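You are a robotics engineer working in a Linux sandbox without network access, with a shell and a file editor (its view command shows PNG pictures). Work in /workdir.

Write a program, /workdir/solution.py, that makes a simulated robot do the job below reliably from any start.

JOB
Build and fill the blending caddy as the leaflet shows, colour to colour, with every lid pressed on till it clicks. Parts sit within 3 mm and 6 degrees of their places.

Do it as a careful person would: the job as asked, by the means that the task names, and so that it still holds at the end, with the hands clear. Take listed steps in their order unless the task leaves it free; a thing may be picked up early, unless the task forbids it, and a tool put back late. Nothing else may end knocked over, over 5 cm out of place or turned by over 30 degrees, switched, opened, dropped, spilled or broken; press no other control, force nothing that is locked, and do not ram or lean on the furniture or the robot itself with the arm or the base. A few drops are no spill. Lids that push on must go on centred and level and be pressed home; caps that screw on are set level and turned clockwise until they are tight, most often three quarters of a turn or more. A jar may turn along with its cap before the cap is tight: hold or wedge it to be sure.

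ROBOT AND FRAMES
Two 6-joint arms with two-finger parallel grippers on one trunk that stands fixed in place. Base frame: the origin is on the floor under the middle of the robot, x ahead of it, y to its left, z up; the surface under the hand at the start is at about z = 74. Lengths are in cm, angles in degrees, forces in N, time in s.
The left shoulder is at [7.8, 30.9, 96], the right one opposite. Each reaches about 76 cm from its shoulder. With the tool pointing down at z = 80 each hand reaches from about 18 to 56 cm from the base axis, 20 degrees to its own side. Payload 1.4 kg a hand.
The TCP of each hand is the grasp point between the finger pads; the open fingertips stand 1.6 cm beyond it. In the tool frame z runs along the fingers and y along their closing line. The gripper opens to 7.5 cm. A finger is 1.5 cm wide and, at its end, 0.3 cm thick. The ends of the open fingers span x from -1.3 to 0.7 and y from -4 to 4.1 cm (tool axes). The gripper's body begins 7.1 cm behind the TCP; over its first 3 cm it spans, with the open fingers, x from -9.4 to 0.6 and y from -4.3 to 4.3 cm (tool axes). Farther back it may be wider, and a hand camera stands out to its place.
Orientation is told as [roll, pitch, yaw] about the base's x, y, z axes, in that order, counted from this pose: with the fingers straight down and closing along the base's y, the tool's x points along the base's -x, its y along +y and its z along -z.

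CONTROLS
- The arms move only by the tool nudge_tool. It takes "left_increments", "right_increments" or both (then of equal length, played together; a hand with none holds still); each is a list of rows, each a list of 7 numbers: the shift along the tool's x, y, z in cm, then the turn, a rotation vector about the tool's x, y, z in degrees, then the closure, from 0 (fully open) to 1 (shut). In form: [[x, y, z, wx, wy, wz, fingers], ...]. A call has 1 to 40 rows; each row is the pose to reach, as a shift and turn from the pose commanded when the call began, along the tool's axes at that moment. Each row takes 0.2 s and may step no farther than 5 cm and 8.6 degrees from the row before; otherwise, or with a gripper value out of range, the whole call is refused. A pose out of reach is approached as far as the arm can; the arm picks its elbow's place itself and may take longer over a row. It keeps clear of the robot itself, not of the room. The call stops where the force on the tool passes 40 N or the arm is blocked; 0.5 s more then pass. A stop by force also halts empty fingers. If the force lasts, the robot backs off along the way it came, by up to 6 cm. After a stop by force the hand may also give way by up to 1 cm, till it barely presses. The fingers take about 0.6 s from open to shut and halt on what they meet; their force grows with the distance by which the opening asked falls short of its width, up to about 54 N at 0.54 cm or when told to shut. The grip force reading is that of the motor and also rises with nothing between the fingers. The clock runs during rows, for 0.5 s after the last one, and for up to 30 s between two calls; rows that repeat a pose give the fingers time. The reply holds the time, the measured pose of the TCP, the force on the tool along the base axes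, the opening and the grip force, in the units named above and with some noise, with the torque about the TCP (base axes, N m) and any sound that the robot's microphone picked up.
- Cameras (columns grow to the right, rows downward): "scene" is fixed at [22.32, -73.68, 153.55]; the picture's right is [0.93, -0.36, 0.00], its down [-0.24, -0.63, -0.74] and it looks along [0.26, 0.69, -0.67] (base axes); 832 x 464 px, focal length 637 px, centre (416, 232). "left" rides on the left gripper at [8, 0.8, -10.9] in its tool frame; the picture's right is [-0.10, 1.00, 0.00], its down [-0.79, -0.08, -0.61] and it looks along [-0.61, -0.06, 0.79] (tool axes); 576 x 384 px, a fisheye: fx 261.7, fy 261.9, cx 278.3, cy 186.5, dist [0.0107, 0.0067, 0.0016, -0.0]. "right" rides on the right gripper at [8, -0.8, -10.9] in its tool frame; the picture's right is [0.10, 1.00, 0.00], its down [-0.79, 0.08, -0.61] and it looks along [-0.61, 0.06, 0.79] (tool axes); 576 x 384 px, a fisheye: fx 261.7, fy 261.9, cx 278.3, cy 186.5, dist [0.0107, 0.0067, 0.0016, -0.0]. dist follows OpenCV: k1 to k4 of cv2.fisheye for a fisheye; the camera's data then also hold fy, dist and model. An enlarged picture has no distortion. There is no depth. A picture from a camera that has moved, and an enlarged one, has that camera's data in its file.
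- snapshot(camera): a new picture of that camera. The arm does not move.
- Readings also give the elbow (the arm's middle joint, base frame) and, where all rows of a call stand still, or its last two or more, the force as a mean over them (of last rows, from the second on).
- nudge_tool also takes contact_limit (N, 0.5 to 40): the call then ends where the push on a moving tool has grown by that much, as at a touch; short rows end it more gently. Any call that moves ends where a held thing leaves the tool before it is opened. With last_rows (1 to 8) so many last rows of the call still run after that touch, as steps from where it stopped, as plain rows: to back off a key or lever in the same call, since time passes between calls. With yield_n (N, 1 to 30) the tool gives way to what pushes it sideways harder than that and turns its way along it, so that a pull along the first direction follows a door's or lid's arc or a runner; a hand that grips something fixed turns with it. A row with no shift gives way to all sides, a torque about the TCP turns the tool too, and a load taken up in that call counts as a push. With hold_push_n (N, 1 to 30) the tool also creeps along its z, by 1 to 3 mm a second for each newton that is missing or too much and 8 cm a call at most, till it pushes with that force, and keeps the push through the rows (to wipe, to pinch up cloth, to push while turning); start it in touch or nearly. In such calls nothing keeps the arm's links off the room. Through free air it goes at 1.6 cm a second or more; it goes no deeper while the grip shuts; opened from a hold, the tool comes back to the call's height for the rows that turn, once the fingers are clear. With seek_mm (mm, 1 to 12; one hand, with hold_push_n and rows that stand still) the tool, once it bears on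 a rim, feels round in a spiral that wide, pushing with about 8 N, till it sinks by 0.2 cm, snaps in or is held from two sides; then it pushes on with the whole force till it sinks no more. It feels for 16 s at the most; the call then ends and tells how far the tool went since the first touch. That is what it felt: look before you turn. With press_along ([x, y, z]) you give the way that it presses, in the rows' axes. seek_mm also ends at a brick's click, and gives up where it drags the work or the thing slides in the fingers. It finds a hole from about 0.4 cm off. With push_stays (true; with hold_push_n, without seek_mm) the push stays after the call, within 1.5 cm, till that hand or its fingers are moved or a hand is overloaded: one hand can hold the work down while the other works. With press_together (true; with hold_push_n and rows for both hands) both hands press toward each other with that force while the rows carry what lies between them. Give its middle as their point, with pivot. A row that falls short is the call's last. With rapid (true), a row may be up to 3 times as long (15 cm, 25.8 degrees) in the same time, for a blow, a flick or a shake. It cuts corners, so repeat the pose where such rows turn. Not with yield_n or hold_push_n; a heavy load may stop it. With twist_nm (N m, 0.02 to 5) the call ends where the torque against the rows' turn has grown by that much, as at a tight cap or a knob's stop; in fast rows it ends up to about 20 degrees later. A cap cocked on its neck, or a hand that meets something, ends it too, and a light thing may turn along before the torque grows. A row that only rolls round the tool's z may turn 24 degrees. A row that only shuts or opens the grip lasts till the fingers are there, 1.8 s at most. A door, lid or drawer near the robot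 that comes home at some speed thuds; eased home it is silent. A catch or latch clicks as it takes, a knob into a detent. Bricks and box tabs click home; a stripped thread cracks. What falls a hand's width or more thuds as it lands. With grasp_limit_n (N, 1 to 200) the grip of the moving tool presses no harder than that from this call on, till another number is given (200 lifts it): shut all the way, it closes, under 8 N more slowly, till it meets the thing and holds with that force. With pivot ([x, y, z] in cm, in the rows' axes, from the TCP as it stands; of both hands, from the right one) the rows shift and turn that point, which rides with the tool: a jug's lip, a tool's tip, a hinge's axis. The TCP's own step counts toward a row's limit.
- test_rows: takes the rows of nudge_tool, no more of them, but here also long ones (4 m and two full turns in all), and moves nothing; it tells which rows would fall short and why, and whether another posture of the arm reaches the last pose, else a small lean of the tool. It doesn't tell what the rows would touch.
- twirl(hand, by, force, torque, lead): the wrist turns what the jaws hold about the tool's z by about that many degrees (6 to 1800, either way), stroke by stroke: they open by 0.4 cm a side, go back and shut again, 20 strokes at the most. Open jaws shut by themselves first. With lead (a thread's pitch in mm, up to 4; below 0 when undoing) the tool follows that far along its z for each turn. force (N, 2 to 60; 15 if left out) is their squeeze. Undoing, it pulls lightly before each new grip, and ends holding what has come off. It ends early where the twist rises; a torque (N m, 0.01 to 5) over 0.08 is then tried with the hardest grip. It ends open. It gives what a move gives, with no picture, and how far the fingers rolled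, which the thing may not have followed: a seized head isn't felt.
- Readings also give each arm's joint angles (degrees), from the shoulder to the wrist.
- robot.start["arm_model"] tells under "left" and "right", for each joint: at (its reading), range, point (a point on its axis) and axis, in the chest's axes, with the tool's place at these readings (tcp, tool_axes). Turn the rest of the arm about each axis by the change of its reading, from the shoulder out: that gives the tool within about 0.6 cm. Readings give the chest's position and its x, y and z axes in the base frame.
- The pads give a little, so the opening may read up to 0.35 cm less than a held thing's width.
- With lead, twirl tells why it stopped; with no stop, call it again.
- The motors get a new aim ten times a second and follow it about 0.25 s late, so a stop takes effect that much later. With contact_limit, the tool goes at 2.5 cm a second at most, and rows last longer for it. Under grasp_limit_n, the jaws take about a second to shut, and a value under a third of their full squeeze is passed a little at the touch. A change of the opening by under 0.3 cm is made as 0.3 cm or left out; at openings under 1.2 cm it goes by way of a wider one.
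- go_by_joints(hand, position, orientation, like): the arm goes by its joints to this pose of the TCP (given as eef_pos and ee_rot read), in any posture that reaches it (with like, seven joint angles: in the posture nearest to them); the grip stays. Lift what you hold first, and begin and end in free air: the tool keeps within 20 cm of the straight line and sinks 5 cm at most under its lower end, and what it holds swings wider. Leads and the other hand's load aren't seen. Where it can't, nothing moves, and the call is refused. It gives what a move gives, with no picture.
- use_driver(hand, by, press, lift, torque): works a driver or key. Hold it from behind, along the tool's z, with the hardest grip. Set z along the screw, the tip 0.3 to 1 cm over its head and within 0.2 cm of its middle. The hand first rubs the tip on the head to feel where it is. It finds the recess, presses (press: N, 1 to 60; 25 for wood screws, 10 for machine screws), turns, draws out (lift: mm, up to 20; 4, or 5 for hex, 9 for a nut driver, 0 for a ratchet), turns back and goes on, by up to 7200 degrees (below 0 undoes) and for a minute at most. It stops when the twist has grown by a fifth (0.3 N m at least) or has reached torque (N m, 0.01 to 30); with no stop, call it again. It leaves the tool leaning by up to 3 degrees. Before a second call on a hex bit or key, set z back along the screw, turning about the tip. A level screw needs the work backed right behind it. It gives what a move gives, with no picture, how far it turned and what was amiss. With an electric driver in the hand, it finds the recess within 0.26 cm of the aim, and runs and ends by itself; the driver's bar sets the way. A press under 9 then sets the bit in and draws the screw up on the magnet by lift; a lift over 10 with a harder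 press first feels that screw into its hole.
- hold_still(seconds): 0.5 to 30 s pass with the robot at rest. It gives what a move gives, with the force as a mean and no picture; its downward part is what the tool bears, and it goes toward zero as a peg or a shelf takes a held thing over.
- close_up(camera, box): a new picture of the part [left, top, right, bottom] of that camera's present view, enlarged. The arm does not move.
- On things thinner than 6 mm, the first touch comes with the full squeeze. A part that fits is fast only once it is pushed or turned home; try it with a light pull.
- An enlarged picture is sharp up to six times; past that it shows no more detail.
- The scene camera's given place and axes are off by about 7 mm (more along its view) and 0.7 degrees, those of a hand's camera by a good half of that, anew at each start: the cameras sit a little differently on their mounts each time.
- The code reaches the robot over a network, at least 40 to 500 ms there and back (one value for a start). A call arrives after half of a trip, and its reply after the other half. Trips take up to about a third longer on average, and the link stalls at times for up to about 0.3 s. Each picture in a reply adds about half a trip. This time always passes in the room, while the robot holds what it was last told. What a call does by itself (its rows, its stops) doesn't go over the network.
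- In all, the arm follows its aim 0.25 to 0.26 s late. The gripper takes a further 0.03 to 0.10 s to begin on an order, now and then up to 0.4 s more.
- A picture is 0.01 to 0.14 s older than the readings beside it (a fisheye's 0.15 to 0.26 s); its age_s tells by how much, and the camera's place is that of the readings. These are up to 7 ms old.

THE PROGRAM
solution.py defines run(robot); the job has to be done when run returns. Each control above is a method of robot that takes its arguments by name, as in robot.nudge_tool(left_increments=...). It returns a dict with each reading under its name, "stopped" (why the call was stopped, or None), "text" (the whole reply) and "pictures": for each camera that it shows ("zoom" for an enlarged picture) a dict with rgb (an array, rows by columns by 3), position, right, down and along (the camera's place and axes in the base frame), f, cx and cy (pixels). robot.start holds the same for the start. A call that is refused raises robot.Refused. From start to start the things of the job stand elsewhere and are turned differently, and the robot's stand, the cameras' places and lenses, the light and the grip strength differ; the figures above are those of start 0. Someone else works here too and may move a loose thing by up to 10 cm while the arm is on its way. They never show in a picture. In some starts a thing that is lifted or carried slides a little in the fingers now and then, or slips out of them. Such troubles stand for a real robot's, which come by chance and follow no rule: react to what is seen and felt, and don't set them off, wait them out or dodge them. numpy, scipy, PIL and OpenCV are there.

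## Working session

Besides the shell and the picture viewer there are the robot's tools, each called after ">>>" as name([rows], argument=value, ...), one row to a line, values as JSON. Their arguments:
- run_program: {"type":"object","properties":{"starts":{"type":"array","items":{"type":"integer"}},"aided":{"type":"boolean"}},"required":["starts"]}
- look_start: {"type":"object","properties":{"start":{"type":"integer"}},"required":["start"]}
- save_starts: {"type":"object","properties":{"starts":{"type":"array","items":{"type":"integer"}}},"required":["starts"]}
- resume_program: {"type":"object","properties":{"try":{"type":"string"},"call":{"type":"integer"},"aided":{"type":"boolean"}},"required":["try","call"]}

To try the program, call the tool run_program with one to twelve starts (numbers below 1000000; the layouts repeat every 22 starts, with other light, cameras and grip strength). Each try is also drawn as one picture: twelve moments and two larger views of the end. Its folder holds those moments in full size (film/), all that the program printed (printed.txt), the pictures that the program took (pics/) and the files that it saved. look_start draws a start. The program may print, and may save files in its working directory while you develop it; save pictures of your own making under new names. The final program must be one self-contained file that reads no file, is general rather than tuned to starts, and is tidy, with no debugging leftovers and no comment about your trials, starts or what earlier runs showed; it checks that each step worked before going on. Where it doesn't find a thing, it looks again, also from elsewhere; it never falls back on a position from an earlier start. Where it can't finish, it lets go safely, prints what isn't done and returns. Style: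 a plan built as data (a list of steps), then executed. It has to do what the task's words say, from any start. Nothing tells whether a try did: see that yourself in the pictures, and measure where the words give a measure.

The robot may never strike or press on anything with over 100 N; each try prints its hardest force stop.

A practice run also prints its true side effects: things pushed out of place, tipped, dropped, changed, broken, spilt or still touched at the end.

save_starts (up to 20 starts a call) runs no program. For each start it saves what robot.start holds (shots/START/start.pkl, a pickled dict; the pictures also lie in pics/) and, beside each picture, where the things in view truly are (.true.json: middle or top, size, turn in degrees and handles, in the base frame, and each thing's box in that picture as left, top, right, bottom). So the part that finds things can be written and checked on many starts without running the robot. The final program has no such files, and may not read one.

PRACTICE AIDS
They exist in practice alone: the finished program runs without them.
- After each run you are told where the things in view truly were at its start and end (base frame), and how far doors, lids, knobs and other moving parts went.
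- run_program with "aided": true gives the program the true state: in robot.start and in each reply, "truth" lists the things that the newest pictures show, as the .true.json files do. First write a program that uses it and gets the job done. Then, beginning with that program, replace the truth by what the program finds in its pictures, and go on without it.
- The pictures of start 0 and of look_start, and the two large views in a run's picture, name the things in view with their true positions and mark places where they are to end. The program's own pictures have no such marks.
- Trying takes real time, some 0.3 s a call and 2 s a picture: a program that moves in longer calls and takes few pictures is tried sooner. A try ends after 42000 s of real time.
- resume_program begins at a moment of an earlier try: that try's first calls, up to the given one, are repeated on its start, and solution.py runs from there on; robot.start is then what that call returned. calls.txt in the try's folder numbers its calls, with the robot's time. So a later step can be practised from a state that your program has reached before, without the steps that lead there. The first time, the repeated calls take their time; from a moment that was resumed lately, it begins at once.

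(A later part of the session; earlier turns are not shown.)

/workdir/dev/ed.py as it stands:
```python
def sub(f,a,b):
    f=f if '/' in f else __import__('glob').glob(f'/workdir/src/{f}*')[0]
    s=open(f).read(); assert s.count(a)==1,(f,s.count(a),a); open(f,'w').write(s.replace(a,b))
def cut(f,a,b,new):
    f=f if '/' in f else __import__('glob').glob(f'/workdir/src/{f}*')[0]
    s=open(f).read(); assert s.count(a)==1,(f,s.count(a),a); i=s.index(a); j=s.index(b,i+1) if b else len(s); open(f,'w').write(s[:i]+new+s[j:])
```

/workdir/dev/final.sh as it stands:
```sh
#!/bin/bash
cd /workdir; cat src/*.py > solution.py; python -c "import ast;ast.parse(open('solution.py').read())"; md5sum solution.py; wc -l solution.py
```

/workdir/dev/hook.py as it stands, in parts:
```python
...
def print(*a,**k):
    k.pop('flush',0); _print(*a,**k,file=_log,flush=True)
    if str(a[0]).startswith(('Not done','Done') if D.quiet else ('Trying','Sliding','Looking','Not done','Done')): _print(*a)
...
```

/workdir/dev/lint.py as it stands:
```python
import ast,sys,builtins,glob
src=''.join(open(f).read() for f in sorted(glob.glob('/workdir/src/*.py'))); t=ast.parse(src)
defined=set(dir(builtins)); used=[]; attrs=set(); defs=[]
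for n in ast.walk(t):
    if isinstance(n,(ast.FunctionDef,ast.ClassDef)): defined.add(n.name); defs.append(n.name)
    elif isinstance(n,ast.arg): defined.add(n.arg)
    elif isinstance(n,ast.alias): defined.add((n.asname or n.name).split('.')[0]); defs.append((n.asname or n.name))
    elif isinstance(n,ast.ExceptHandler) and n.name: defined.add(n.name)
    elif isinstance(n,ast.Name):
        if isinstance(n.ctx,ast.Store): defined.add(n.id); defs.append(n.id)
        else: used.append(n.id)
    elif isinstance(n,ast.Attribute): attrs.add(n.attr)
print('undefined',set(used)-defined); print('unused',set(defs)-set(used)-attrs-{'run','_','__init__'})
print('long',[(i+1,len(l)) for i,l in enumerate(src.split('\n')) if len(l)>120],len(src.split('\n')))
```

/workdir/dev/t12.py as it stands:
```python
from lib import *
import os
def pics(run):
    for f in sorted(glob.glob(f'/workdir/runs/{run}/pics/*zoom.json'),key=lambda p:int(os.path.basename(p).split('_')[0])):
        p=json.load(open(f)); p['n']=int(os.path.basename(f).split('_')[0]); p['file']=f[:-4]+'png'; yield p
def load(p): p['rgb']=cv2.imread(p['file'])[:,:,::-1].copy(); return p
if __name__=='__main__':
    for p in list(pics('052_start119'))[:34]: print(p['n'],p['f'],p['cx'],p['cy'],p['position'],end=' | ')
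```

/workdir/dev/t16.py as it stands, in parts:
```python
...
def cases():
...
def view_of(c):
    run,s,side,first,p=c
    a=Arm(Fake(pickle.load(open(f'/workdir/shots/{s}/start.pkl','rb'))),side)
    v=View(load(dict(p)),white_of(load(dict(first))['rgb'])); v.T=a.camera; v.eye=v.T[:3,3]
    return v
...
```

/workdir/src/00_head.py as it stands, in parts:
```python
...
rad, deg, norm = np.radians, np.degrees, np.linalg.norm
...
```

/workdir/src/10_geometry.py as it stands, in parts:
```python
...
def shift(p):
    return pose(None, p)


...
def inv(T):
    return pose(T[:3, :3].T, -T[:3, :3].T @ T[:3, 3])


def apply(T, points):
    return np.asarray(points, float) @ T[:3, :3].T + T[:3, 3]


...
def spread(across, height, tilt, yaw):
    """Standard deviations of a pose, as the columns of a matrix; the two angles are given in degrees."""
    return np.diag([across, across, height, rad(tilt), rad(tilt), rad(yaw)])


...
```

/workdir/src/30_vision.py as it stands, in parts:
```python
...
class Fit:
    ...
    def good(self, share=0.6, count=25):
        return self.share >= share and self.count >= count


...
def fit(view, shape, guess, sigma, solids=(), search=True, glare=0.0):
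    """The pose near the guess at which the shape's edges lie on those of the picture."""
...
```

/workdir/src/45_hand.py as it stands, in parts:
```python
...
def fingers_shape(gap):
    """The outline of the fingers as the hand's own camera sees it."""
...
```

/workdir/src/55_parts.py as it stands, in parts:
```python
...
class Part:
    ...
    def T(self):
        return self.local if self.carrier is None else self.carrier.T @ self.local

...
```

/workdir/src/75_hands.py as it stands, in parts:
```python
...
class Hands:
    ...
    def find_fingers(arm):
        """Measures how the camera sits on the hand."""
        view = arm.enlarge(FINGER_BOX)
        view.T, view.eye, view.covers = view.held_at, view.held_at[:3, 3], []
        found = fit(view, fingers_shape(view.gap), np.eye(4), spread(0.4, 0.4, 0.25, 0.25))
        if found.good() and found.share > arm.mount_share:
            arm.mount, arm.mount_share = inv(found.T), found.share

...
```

```bash
cd /workdir/dev && cat > t17.py <<'EOF'
from t16 import *
S=float(sys.argv[1])
def one2(a):
    c,k=a
    v=view_of(c); sh=fingers_shape(7.5); sg=spread(S,S,0.25,0.25); rng=np.random.default_rng(k)
    def best(v,sg): return max((fit(v,sh,shift(v.T[:3,2]*k),sg) for k in (0,-1,1,-2,2)),key=evidence)
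    ref=best(v,spread(0.4,0.4,0.25,0.25)); cam=v.T.copy()
    ang=rng.uniform(0,6.28); lat=rng.uniform(0,1.6); d=np.array([lat*np.cos(ang),lat*np.sin(ang),rng.uniform(-2.4,2.4)])
    true=inv(ref.T)@cam; v.T=true@shift(d); v.eye=v.T[:3,3]
    f=best(v,sg); got=inv(f.T)@v.T
    return lat,d[2],f.share,f.count,norm(apply(got@inv(true),np.zeros(3))),ref.count,ref.share
if __name__=='__main__':
    C=cases(); R=np.array(Pool(2).map(one2,[(c,k) for k,c in enumerate(C*3)]))
    print('true counts',np.percentile(R[:,5],[0,2,50,100]),'shares',np.percentile(R[:,6],[0,2,50,100]))
    for lo in (0,0.4,0.8,1.0,1.2,1.4):
        hi={0:0.4,0.4:0.8}.get(lo,lo+0.2); m=(R[:,0]>=lo)&(R[:,0]<hi); acc=(R[:,2]>=0.72)&(R[:,3]>=85)
        print(lo,m.sum(),'accepted',(m&acc).sum(),'worst accepted err at TCP',R[m&acc,4].max(initial=0).round(2),'wrong max share, count',R[m&(R[:,4]>0.25),2].max(initial=0).round(2),R[m&(R[:,4]>0.25),3].max(initial=0).round())
EOF
OMP_NUM_THREADS=1 python t17.py 0.4; OMP_NUM_THREADS=1 python t17.py 0.6
```

```text
true counts [ 92.     99.    115.173 129.   ] shares [0.786 0.831 0.944 1.   ]
0 70 accepted 70 worst accepted err at TCP 0.09 wrong max share, count 0.0 0.0
0.4 84 accepted 84 worst accepted err at TCP 0.09 wrong max share, count 0.0 0.0
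0.8 59 accepted 59 worst accepted err at TCP 0.09 wrong max share, count 0.0 0.0
1.0 42 accepted 36 worst accepted err at TCP 0.08 wrong max share, count 0.81 75.0
1.2 49 accepted 35 worst accepted err at TCP 0.09 wrong max share, count 0.86 80.0
1.4 38 accepted 6 worst accepted err at TCP 0.05 wrong max share, count 0.85 77.0
true counts [ 92.     99.    115.173 129.   ] shares [0.786 0.831 0.944 1.   ]
0 70 accepted 70 worst accepted err at TCP 0.09 wrong max share, count 0.0 0.0
0.4 84 accepted 84 worst accepted err at TCP 0.09 wrong max share, count 0.0 0.0
0.8 59 accepted 59 worst accepted err at TCP 0.07 wrong max share, count 0.0 0.0
1.0 42 accepted 41 worst accepted err at TCP 0.08 wrong max share, count 0.38 50.0
1.2 49 accepted 49 worst accepted err at TCP 0.08 wrong max share, count 0.0 0.0
1.4 38 accepted 34 worst accepted err at TCP 0.08 wrong max share, count 0.63 75.0
```

```bash
cd /workdir/dev && python - <<'EOF'
from ed import *
sub('75','''        """Measures how the camera sits on the hand."""
''','''        """Measures how the camera sits on the hand. A fit counts only if it holds both fingers."""
''')
sub('75','''        found = fit(view, fingers_shape(view.gap), np.eye(4), spread(0.4, 0.4, 0.25, 0.25))
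        if found.good() and found.share > arm.mount_share:
''','''        fingers, sigma = fingers_shape(view.gap), spread(0.6, 0.6, 0.25, 0.25)
        found = max((fit(view, fingers, shift(depth * view.T[:3, 2]), sigma) for depth in range(-2, 3)), key=evidence)
        if found.good(0.72, 85) and found.share > arm.mount_share:
''')
EOF
./final.sh; python lint.py | tail -5; cd /workdir; cat src/80_builder.py
```

```text
c4f893b44f31454db7147ddbbc890d5d  solution.py
2160 solution.py
undefined set()
unused set()
long [] 2161
# ---------------------------------------------------------------- doing the job

class Builder(Hands):
    """The steps of the job. Each can be begun again after a setback."""

    def draw_base(self):
        """Slides the base to where the arms reach all of it with ease, as far as that can be done."""
        for _ in range(4):
            self.search_base()
            way = way_for_base(self.scene, [arm.root for arm in self.arms], self.heading)
            if not way:
                return
            try:
                self.drag(way)
            except Trouble as trouble:
                print(f"Sliding the base: {trouble}.")
                self.base.last = self.base.middle
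                self.back_off()

    def drag(self, way):
        """Pinches the base in two of its pockets, takes some of its weight and slides it along."""
        planner, options = self.planner(), []
        for arm, x, yaw, pitch in itertools.product(self.arms, (-PITCH, 0, PITCH), (1, -1), range(-30, 31, 10)):
            G = pinch(np.array((x, POCKET_ROW, -0.5)), yaw * math.pi / 2, rad(pitch), 0.5)
            strains = [planner.strain(arm, raised(T @ G, 1), 7.0, 2) for T in [self.base.T] + way[1::2]]
            count = int(np.isfinite(np.cumsum(strains)).sum())
            if count > 1 and slack(arm.joints(self.base.T @ G)) > rad(5):
                options.append((np.mean(strains[:count]) + abs(x) - 5 * count, arm, G, 2 * count - 2))
        if not options:
            raise Trouble("no hand reaches the base")
        _, arm, G, count = min(options, key=lambda option: option[0])
        arm.open_to(7.0)
        self.travel(arm, arm.joints(raised(self.base.T @ G, 3)))
        self.see_whole_caddy(arm)
        self.close_in(arm, raised(self.base.T @ G, 0.1), 0.9 * Z)
        self.lower(arm, self.base.T @ G, 0, 2.5)
        hold = inv(levelled(self.base.T, BASE_TOP)) @ arm.T
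        try:
            arm.grip(2 * PITCH - 3.43, 54)
            start = arm.T
            for T in [levelled(self.base.T, BASE_TOP)] * 2 + way[:count] + way[count - 1:count]:
                height = min(arm.T[2, 3] + 0.03 * (arm.force[2] + 4.5), start[2, 3] + 0.3)
                arm.glide(raised(T @ hold, height - start[2, 3]), 0.5, 1)
            arm.glide(arm.T, lead=0)
        finally:
            self.base.put(levelled(arm.T @ inv(hold), BASE_TOP))
            arm.open_to(6.2)
        arm.glide(raised(arm.T, 3.5), lead=0)
        self.see_whole_caddy(arm)

    @staticmethod
    def close_in(arm, T, away):
        """Brings open fingers round a thing from this far away."""
        arm.approach(shift(away) @ T, Z, 0.12)
        arm.glide(T, 0.5, contact_limit=12)
        arm.settle(T, Z, 0.07, 2)

    def add(self, name):
        """Adds a part to the caddy. Where it will not go in, it is laid down and what has been built is looked over."""
        self.search_base()
        part = self.scene.parts[name]
        askew = part.kind is RAIL and part in self.scene.loose() and part.middle[2] > BASE_TOP + 3
        if askew and self.setbacks % 2 == 0:
            self.free_hands()
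            self.pick(part)
        for held in filter(None, map(self.load, self.arms)):
            if self.setbacks % (6 if held.kind is BLENDER else 2) == 0:
                self.lay_down(held)
                self.look_over()
        part.due = True
        self.complete()

    def complete(self):
        for part in self.scene.parts.values():
            if part.due and not part.fast:
                self.fit_in(part)

    def fit_in(self, part):
        """Brings a part to its seat from wherever it is, and makes sure of it there."""
        self.free_hands(keep=part)
        for _ in range(5):
            if part.local is None:
                self.search(part)
            direct = part.carrier is not None or self.pick(part).direct
            if part.carrier is self.base:
                self.review(part)
            elif direct and self.setting(part).cost < math.inf:
                self.insert(part)
            else:
                self.lay_down(part)
            if part.carrier is self.base and part.kind is LID and not part.fast:
                self.press(part)
            if part.fast:
                return
        raise Trouble(f"the {part.name} is not in its place")

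    def pick(self, part):
        """Takes up a loose part; gives the grip."""
        for change in (1.5, 1.5, 2, 2.5):
            grip, before = self.planner([part]).best_grip(self.arms, part), part.T
            if grip is None or len(part.fumbles) > 2:
                self.draw_out(part)
                raise Trouble(f"the {part.name} lay where it could not be gripped")
            arm, T = grip.arm, part.T @ grip.G
            arm.open_to(grip.opening)
            depth = depth_of(T, part) if grip.out is Z else 3.5
            self.travel(arm, arm.joints(shift(grip.out * (depth + 1.5)) @ T))
            view = arm.look(part.surroundings(4))
            if not self.see_loose(view, part):
                part.lose()
                raise Trouble(f"the {part.name} is not where it was")
            self.see_neighbours(view, part)
            T = part.T @ grip.G
            clear = room(self.scene.things([part]), hand_shape(round(grip.opening, 1)), T)
            if apart(before, part.T) < change and clear > 0.1 and slack(arm.joints(T)) > rad(2):
                break
        else:
            raise Trouble(f"the {part.name} seems to lie differently at each look")
        try:
            self.close_in(arm, T, grip.out * (depth + 0.5))
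            arm.grip(grip.width, part.kind.squeeze)
        except Trouble:
            part.fumbles.append(T)
            arm.open_to(grip.opening)
            arm.glide(shift(grip.out * depth) @ arm.T, lead=0)
            raise
        part.local, part.carrier, part.fumbles = inv(grip.G), arm, []
        arm.glide(shift(grip.out * (part.kind.entry + 1.2 if grip.out is Z else 6)) @ arm.T, 0.6)
        if not self.see_held(arm.look(part.surroundings(0.5)), part):
            raise Trouble(f"the {part.name} is not seen in the hand")
        return grip

    def draw_out(self, part):
        """Has a part looked for anew; where looking does not help, first slides it away under the fingertips."""
        fumbled, part.fumbles = part.fumbles, []
        try:
            if fumbled or self.setbacks % 2:
                arm, T, pull = self.planner([part], 0.5).pull(self.arms, part)
                G = inv(part.T) @ T
                arm.open_to(0)
                self.travel(arm, arm.joints(shift(pull + 2.5 * Z) @ T))
                if self.see_loose(arm.look(part.surroundings(4)), part) and apart(T, part.T @ G) < 2.5:
                    arm.approach(raised(part.T @ G, 0.7), 1.6 * Z, 0.15)
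                    self.lower(arm, part.T @ G, 0, 2.5)
                    arm.glide(shift(pull) @ arm.T, 0.4)
                    arm.glide(raised(arm.T, 2), lead=0)
        finally:
            part.lose()

    def setting(self, part):
        return Planner(self.scene, care=0.4).setting(part.carrier, part, inv(part.local), part.carrier.gap)

    def line_up(self, part, seat):
        """Measures the held part and its place in one picture; gives the view."""
        around = apply(self.base.T @ seat, corners((8, 8, 0), Z * part.kind.entry))
        view = part.carrier.look(np.vstack([apply(part.T, part.shape.points), around]))
        if not self.see_held(view, part):
            raise Trouble(f"the {part.name} is not seen in the hand")
        self.see_caddy(view, False, awaited=part)
        if self.setting(part).cost == math.inf:
            raise Trouble(f"the {part.name} cannot be set in as it is held")
        return view

    def check_cube(self, view, cube):
        """Has a cube seen to again if it does not show in its pocket, unless that has only just been done."""
        if cube is not self.inspected and not self.shows_seated(view, cube):
            cube.fast = False
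            raise Trouble(f"the {cube.name} does not show in its pocket")

    def insert(self, part):
        """Lines a held part up with its seat and lowers it; where it meets a rim, lifts it and lines it up anew."""
        arm, entry, seat = part.carrier, part.kind.entry, self.setting(part).T

        def above(height, aside=(0, 0, 0)):
            return raised(self.base.T @ shift(aside) @ seat, height) @ inv(part.local)

        self.travel(arm, arm.joints(above(entry + 1.8)))
        self.see_whole_caddy(arm)
        view = self.line_up(part, seat)
        if part.kind is LID and not part.clicked:
            self.check_cube(view, self.scene.parts[part.support])
        arm.heard = ""
        for peck in range(8):
            arm.approach(above(entry + 0.45), part.local[:3, 3], 0.1, lead=1 if peck == 0 else 0)
            self.line_up(part, seat)
            aside = rot(Z * 2.4 * peck) @ X * 0.05 * (peck > 2)
            arm.approach(above(entry + 0.2, aside), part.local[:3, 3], 0.04, tries=5)
            if self.lower(arm, above(0, aside), entry, 4.5 + 0.5 * peck) < part.kind.home and not self.has_swung(part):
                break
        else:
            raise Trouble(f"the {part.name} does not go in")
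        self.check_hold(arm)
        self.let_go(part, self.base.T @ seat, self.base)
        part.clicked |= part.kind is LID and "snap" in arm.heard
        if not self.inspect(arm, part):
            self.review(part)

    def has_swung(self, part):
        """Whether a lowered upright has only given way between the fingers, with a corner on the rim of its slot."""
        return (part.kind is UPRIGHT and self.see_held(part.carrier.look(part.surroundings(0.5)), part)
                and tilt_of(inv(self.base.T) @ part.T) > rad(7))

    @staticmethod
    def lower(arm, T, entry, force):
        """Lowers the tool towards T until something bears it; gives the height above T at which that is."""
        rest, before = arm.force[2], math.inf
        for _ in range(24):
            height, push = between(T, arm.T)[2], arm.force[2] - rest
            if push > force and (before - height < 0.1 or push > 2 * force) or height < -0.8:
                break
            step = 0.2 if height > entry - 0.4 else np.clip(0.5 * height, 0.2, 0.8)
            arm.glide(raised(T, height - step), 0.4, 3)
            before = height
        return height

    @staticmethod
    def let_go(part, T, carrier=None):
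        arm = part.carrier
        arm.glide(arm.T, lead=0.3)
        part.put(T, carrier)
        arm.open_to(arm.gap + 0.7)
        arm.glide(raised(arm.T, max(3, depth_of(arm.T, part) + 1.5)), lead=0)

    def lay_down(self, part):
        """Lays a held part on a clear spot, from where it can be taken anew."""
        arm = part.carrier
        T = self.planner(care=0.4).staging(arm, part, inv(part.local), arm.gap).T
        if T is None:
            raise Trouble(f"there is no room to lay the {part.name} down")
        self.travel(arm, arm.joints(raised(T @ inv(part.local), 2.5)))
        self.see_held(arm.look(part.surroundings(0.5)), part)
        arm.approach(raised(T @ inv(part.local), 1.4), part.local[:3, 3], 0.15)
        self.lower(arm, T @ inv(part.local), 0, 3.5)
        self.let_go(part, T)
        part.regrips += 1

    def free_hands(self, keep=None):
        for part in map(self.load, self.arms):
            if part not in (None, keep):
                self.lay_down(part)

    def inspect(self, arm, part):
        """Says whether a part is seen in its place. One that sits awry there counts as loose again."""
        view, kind = arm.look(part.surroundings(3.5)), part.kind
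        found, miss = self.see_seated(view, part)
        if not found.good(kind.share):
            return False
        rise = abs(miss[2]) + norm(miss[3:5]) * norm(part.shape.points[:, :2], axis=1).max()
        if norm(miss[:2]) > kind.play or rise > kind.play + 0.14 or norm(miss[3:]) > rad(kind.lean):
            part.put(found.T)
            raise Trouble(f"the {part.name} sits awry")
        T = nearest_turn(kind, self.base.T @ self.scene.seat_of(part), found.T)
        if kind is not LID:
            sigma = spread(0.15 if kind is BLENDER else 0.04, 0.015, 0.1, 0.3 if kind is RAIL else 1)
            T = fit(view, part.shape, T, sigma, self.scene.blockers([part]), glare=0.2).T
        part.local = levelled(inv(self.base.T) @ T, part.seat[2, 3])
        part.fast, self.inspected = kind is not LID or part.clicked, part
        return True

    def review(self, part):
        """Goes back to a part on the caddy to inspect it; it counts as lost if it is seen from no side."""
        arms = [arm for arm in self.arms if not self.load(arm)]
        for arm, q in itertools.islice(self.planner().vantages(arms, part.middle), 3):
            self.travel(arm, q)
            self.see_whole_caddy(arm, [part])
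            if self.inspect(arm, part):
                return
        part.lose()
        raise Trouble(f"the {part.name} is not seen in its place")

    def press(self, part):
        """Presses on the middle of a lid with the shut fingers until it clicks."""
        planner, options = self.planner([part]), []
        for arm, yaw, pitch in itertools.product(self.arms, range(0, 360, 30), range(-30, 31, 10)):
            G = pinch(Z * 1.1, rad(yaw), rad(pitch), 0)
            q = arm.joints(part.T @ G)
            effort = np.abs(arm.torques(q, Z * 25)[3:]).max() ** 2 + 0.5 * norm(q - arm.q)
            options.append((planner.strain(arm, raised(part.T @ G, 0.7), 0.0, 2) + effort, arm, G))
        cost, arm, G = min(options, key=lambda option: option[0])
        if cost == math.inf:
            raise Trouble(f"no hand reaches the {part.name}")
        arm.open_to(0)
        self.travel(arm, arm.joints(raised(part.T @ G, 2.5)))
        self.see_whole_caddy(arm, [part])
        if not self.inspect(arm, part):
            raise Trouble(f"the {part.name} is not seen under the fingers")
        arm.approach(raised(part.T @ G, 0.6), 1.6 * Z, 0.08)
        rest, arm.heard = arm.force[2], ""
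        self.lower(arm, part.T @ G, 0, 3)
        for _ in range(8):
            if "snap" in arm.heard or arm.force[2] - rest > 30:
                break
            arm.play([arm.aim + arm.torques(arm.q, -Z * 5) / STIFFNESS * t for t in (0.5, 1, 1, 1)])
        part.fast = part.clicked = "snap" in arm.heard
        arm.glide(raised(arm.T, 2.5), lead=0)
        if not part.fast:
            raise Trouble(f"the {part.name} has not clicked")

    def look_over(self):
        """Looks at the caddy from two sides; a part that does not show in its place is to be seen to again.

        A rail that shows in its place vouches for the uprights that it hides.
        """
        parts, rail = self.scene.parts.values(), self.scene.parts["rail"]
        covered = [part.support for part in parts if part.clicked]
        doubtful = [part for part in parts if part.fast and part.name not in covered]
        for x in (-PITCH, PITCH) if doubtful else ():
            for view in self.overlook(apply(self.base.T, X * x), 14, 1):
                self.see_caddy(view, True)
                doubtful = [part for part in doubtful if not self.shows_seated(view, part)]
        for part in doubtful:
            part.fast = part.kind is UPRIGHT and rail.fast and rail not in doubtful

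    def check_caddy(self):
        self.search_base()
        self.complete()
        self.look_over()
        self.complete()

    def stand_clear(self):
        """Lays down whatever is still held and takes the hands away."""
        self.free_hands()
        for arm in self.arms:
            self.park(arm)
```

>>> run_program(starts=[119,121,94])

```text
start 119: the program ran to its end; ended at 1506 s after 837 calls; force stops 0; side effects: none; picture: runs/056_start119/film.png
truly, at the start (base frame, cm): caddy base middle [50.9, -1.8, 75.0], turned -165.0 degrees; pink ink cube middle [45.4, 17.3, 75.9], turned 2.0 degrees; pink mini blender middle [54.9, -44.1, 80.0], turned -109.0 degrees; orange ink cube middle [43.8, 33.2, 75.9], turned -23.0 degrees; orange mini blender middle [59.3, -31.0, 80.0], turned -109.0 degrees; yellow ink cube middle [60.2, 23.0, 75.5], turned -93.0 degrees; yellow mini blender middle [53.4, -48.4, 80.0], turned -109.0 degrees; teal ink cube middle [38.6, 16.0, 75.9], turned -95.0 degrees; teal mini blender middle [57.9, -35.3, 80.0], turned -109.0 degrees; purple ink cube middle [54.3, 26.4, 75.9], turned 82.0 degrees; purple mini blender middle [56.4, -39.7, 80.0], turned -109.0 degrees; wooden upright middle [49.8, -31.1, 79.3], turned -109.0 degrees; wooden upright middle [45.9, -42.5, 79.3], turned -109.0 degrees; tool rail middle [40.0, -34.1, 76.2], turned -109.0 degrees; pink lid middle [53.7, 12.9, 75.4], turned 172.0 degrees; orange lid middle [59.7, 29.9, 75.2], turned -91.0 degrees
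truly, at the end (base frame, cm): caddy base middle [38.5, -0.1, 75.0], turned -179.0 degrees; pink ink cube middle [46.7, 2.9, 76.4], turned 1.0 degrees; pink mini blender middle [46.9, -3.2, 81.8], turned -80.0 degrees; orange ink cube middle [42.7, 2.8, 76.4], turned 1.0 degrees; orange mini blender middle [42.9, -3.2, 81.8], turned -73.0 degrees; yellow ink cube middle [38.4, 2.7, 76.4], turned -89.0 degrees; yellow mini blender middle [38.5, -3.4, 81.8], turned -39.0 degrees; teal ink cube middle [34.2, 2.7, 76.4], turned -89.0 degrees; teal mini blender middle [34.4, -3.5, 81.8], turned -63.0 degrees; purple ink cube middle [30.0, 2.6, 76.4], turned 91.0 degrees; purple mini blender middle [30.2, -3.4, 81.8], turned -63.0 degrees; wooden upright middle [49.7, -3.2, 79.1], turned -179.0 degrees; wooden upright middle [27.3, -3.6, 79.1], turned 1.0 degrees; tool rail middle [38.6, -3.3, 82.8], turned -179.0 degrees; pink lid middle [46.7, 2.9, 77.4], turned -179.0 degrees; orange lid middle [42.7, 2.8, 77.4], turned -89.0 degrees
Done: the caddy is built and filled.

start 121: the program ran to its end; ended at 1702 s after 803 calls; force stops 0; side effects: none; picture: runs/056_start121/film.png
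truly, at the start (base frame, cm): caddy base middle [49.7, 11.6, 75.0], turned -82.0 degrees; pink ink cube middle [43.0, 37.3, 75.9], turned -86.0 degrees; pink mini blender middle [52.2, -25.4, 80.0], turned -96.0 degrees; orange ink cube middle [31.3, 44.7, 75.9], turned 79.0 degrees; orange mini blender middle [53.5, -11.6, 80.0], turned -96.0 degrees; yellow ink cube middle [54.1, 39.2, 75.9], turned -117.0 degrees; yellow mini blender middle [51.7, -29.9, 80.0], turned -96.0 degrees; teal ink cube middle [35.7, 30.3, 75.9], turned -46.0 degrees; teal mini blender middle [53.1, -16.2, 80.0], turned -96.0 degrees; purple ink cube middle [36.5, 43.4, 75.9], turned 166.0 degrees; purple mini blender middle [52.6, -20.8, 80.0], turned -96.0 degrees; wooden upright middle [44.2, -13.9, 79.3], turned -96.0 degrees; wooden upright middle [43.1, -25.9, 79.3], turned -96.0 degrees; tool rail middle [35.4, -19.1, 76.2], turned -96.0 degrees; pink lid middle [33.8, 36.5, 75.4], turned 126.0 degrees; orange lid middle [30.3, 51.8, 75.2], turned -128.0 degrees
truly, at the end (base frame, cm): caddy base middle [31.4, 8.1, 75.0], turned -83.0 degrees; pink ink cube middle [27.5, 16.1, 76.4], turned -83.0 degrees; pink mini blender middle [33.8, 16.9, 81.8], turned -44.0 degrees; orange ink cube middle [28.1, 12.0, 76.4], turned 7.0 degrees; orange mini blender middle [34.3, 12.9, 81.8], turned -72.0 degrees; yellow ink cube middle [28.5, 7.7, 76.4], turned 97.0 degrees; yellow mini blender middle [34.7, 8.7, 81.8], turned -42.0 degrees; teal ink cube middle [28.9, 3.6, 76.4], turned -83.0 degrees; teal mini blender middle [35.1, 4.4, 81.8], turned -66.0 degrees; purple ink cube middle [29.5, -0.6, 76.4], turned 97.0 degrees; purple mini blender middle [35.6, 0.1, 81.8], turned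 -65.0 degrees; wooden upright middle [36.0, -2.6, 79.1], turned -83.0 degrees; wooden upright middle [33.4, 19.7, 79.1], turned -83.0 degrees; tool rail middle [34.7, 8.6, 82.8], turned -83.0 degrees; pink lid middle [27.5, 16.1, 77.4], turned 97.0 degrees; orange lid middle [28.1, 12.0, 77.4], turned 98.0 degrees
Done: the caddy is built and filled.

start 94: the program ran to its end; ended at 1536 s after 885 calls; force stops 0; side effects: none; picture: runs/056_start94/film.png
truly, at the start (base frame, cm): caddy base middle [48.7, 11.6, 75.0], turned -90.0 degrees; pink ink cube middle [43.0, 37.3, 75.9], turned -86.0 degrees; pink mini blender middle [51.5, -20.9, 80.0], turned -90.0 degrees; orange ink cube middle [30.1, 49.5, 75.7], turned 121.0 degrees; orange mini blender middle [51.5, -7.1, 80.0], turned -90.0 degrees; yellow ink cube middle [42.0, 31.7, 75.9], turned -83.0 degrees; yellow mini blender middle [51.5, -25.5, 80.0], turned -90.0 degrees; teal ink cube middle [55.9, 35.6, 75.7], turned 45.0 degrees; teal mini blender middle [51.5, -11.7, 80.0], turned -90.0 degrees; purple ink cube middle [40.4, 44.7, 75.9], turned -110.0 degrees; purple mini blender middle [51.5, -16.3, 80.0], turned -90.0 degrees; wooden upright middle [42.5, -10.3, 79.3], turned -90.0 degrees; wooden upright middle [42.5, -22.3, 79.3], turned -90.0 degrees; tool rail middle [34.2, -16.3, 76.2], turned -90.0 degrees; pink lid middle [53.8, 28.9, 75.4], turned 137.0 degrees; orange lid middle [31.5, 27.4, 75.1], turned 166.0 degrees
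truly, at the end (base frame, cm): caddy base middle [29.4, 11.2, 75.0], turned -83.0 degrees; pink ink cube middle [25.4, 19.3, 76.4], turned -83.0 degrees; pink mini blender middle [31.7, 20.1, 81.8], turned -9.0 degrees; orange ink cube middle [25.9, 15.1, 76.4], turned 97.0 degrees; orange mini blender middle [32.2, 15.9, 81.8], turned -62.0 degrees; yellow ink cube middle [26.5, 10.9, 76.4], turned -173.0 degrees; yellow mini blender middle [32.7, 11.6, 81.8], turned -40.0 degrees; teal ink cube middle [27.0, 6.7, 76.4], turned -83.0 degrees; teal mini blender middle [33.2, 7.5, 81.8], turned -70.0 degrees; purple ink cube middle [27.4, 2.5, 76.4], turned -173.0 degrees; purple mini blender middle [33.8, 3.3, 81.8], turned -77.0 degrees; wooden upright middle [34.0, 0.5, 79.1], turned -83.0 degrees; wooden upright middle [31.4, 22.8, 79.1], turned -83.0 degrees; tool rail middle [32.7, 11.7, 82.8], turned -83.0 degrees; pink lid middle [25.4, 19.3, 77.4], turned 97.0 degrees; orange lid middle [25.9, 15.1, 77.4], turned 97.0 degrees
Done: the caddy is built and filled.
```

```bash
cd /workdir && cp solution.py bak/solution_056.py && rm -rf bak/src_056 && cp -r src bak/src_056 && cat dev/ends.py
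```

```text
import sys,glob,cv2,numpy as np
ims=[]
for d in sorted(glob.glob(f'/workdir/runs/{sys.argv[1]}_*'),key=lambda d:int(d.split('start')[-1])):
    f=sorted(glob.glob(d+'/pics/*zoom*.png')+glob.glob(d+'/pics/*zoom*.jpg'),key=lambda p:(len(p),p))[-int(sys.argv[2]) if len(sys.argv)>2 else -1]
    im=cv2.resize(cv2.imread(f),(480,480),interpolation=cv2.INTER_AREA); cv2.putText(im,d.split('start')[-1],(5,24),0,.8,(0,255,255),2); ims.append(im)
while len(ims)%4: ims.append(ims[0]*0)
cv2.imwrite('/workdir/dev/t.png',np.vstack([np.hstack(ims[k:k+4]) for k in range(0,len(ims),4)]))
```

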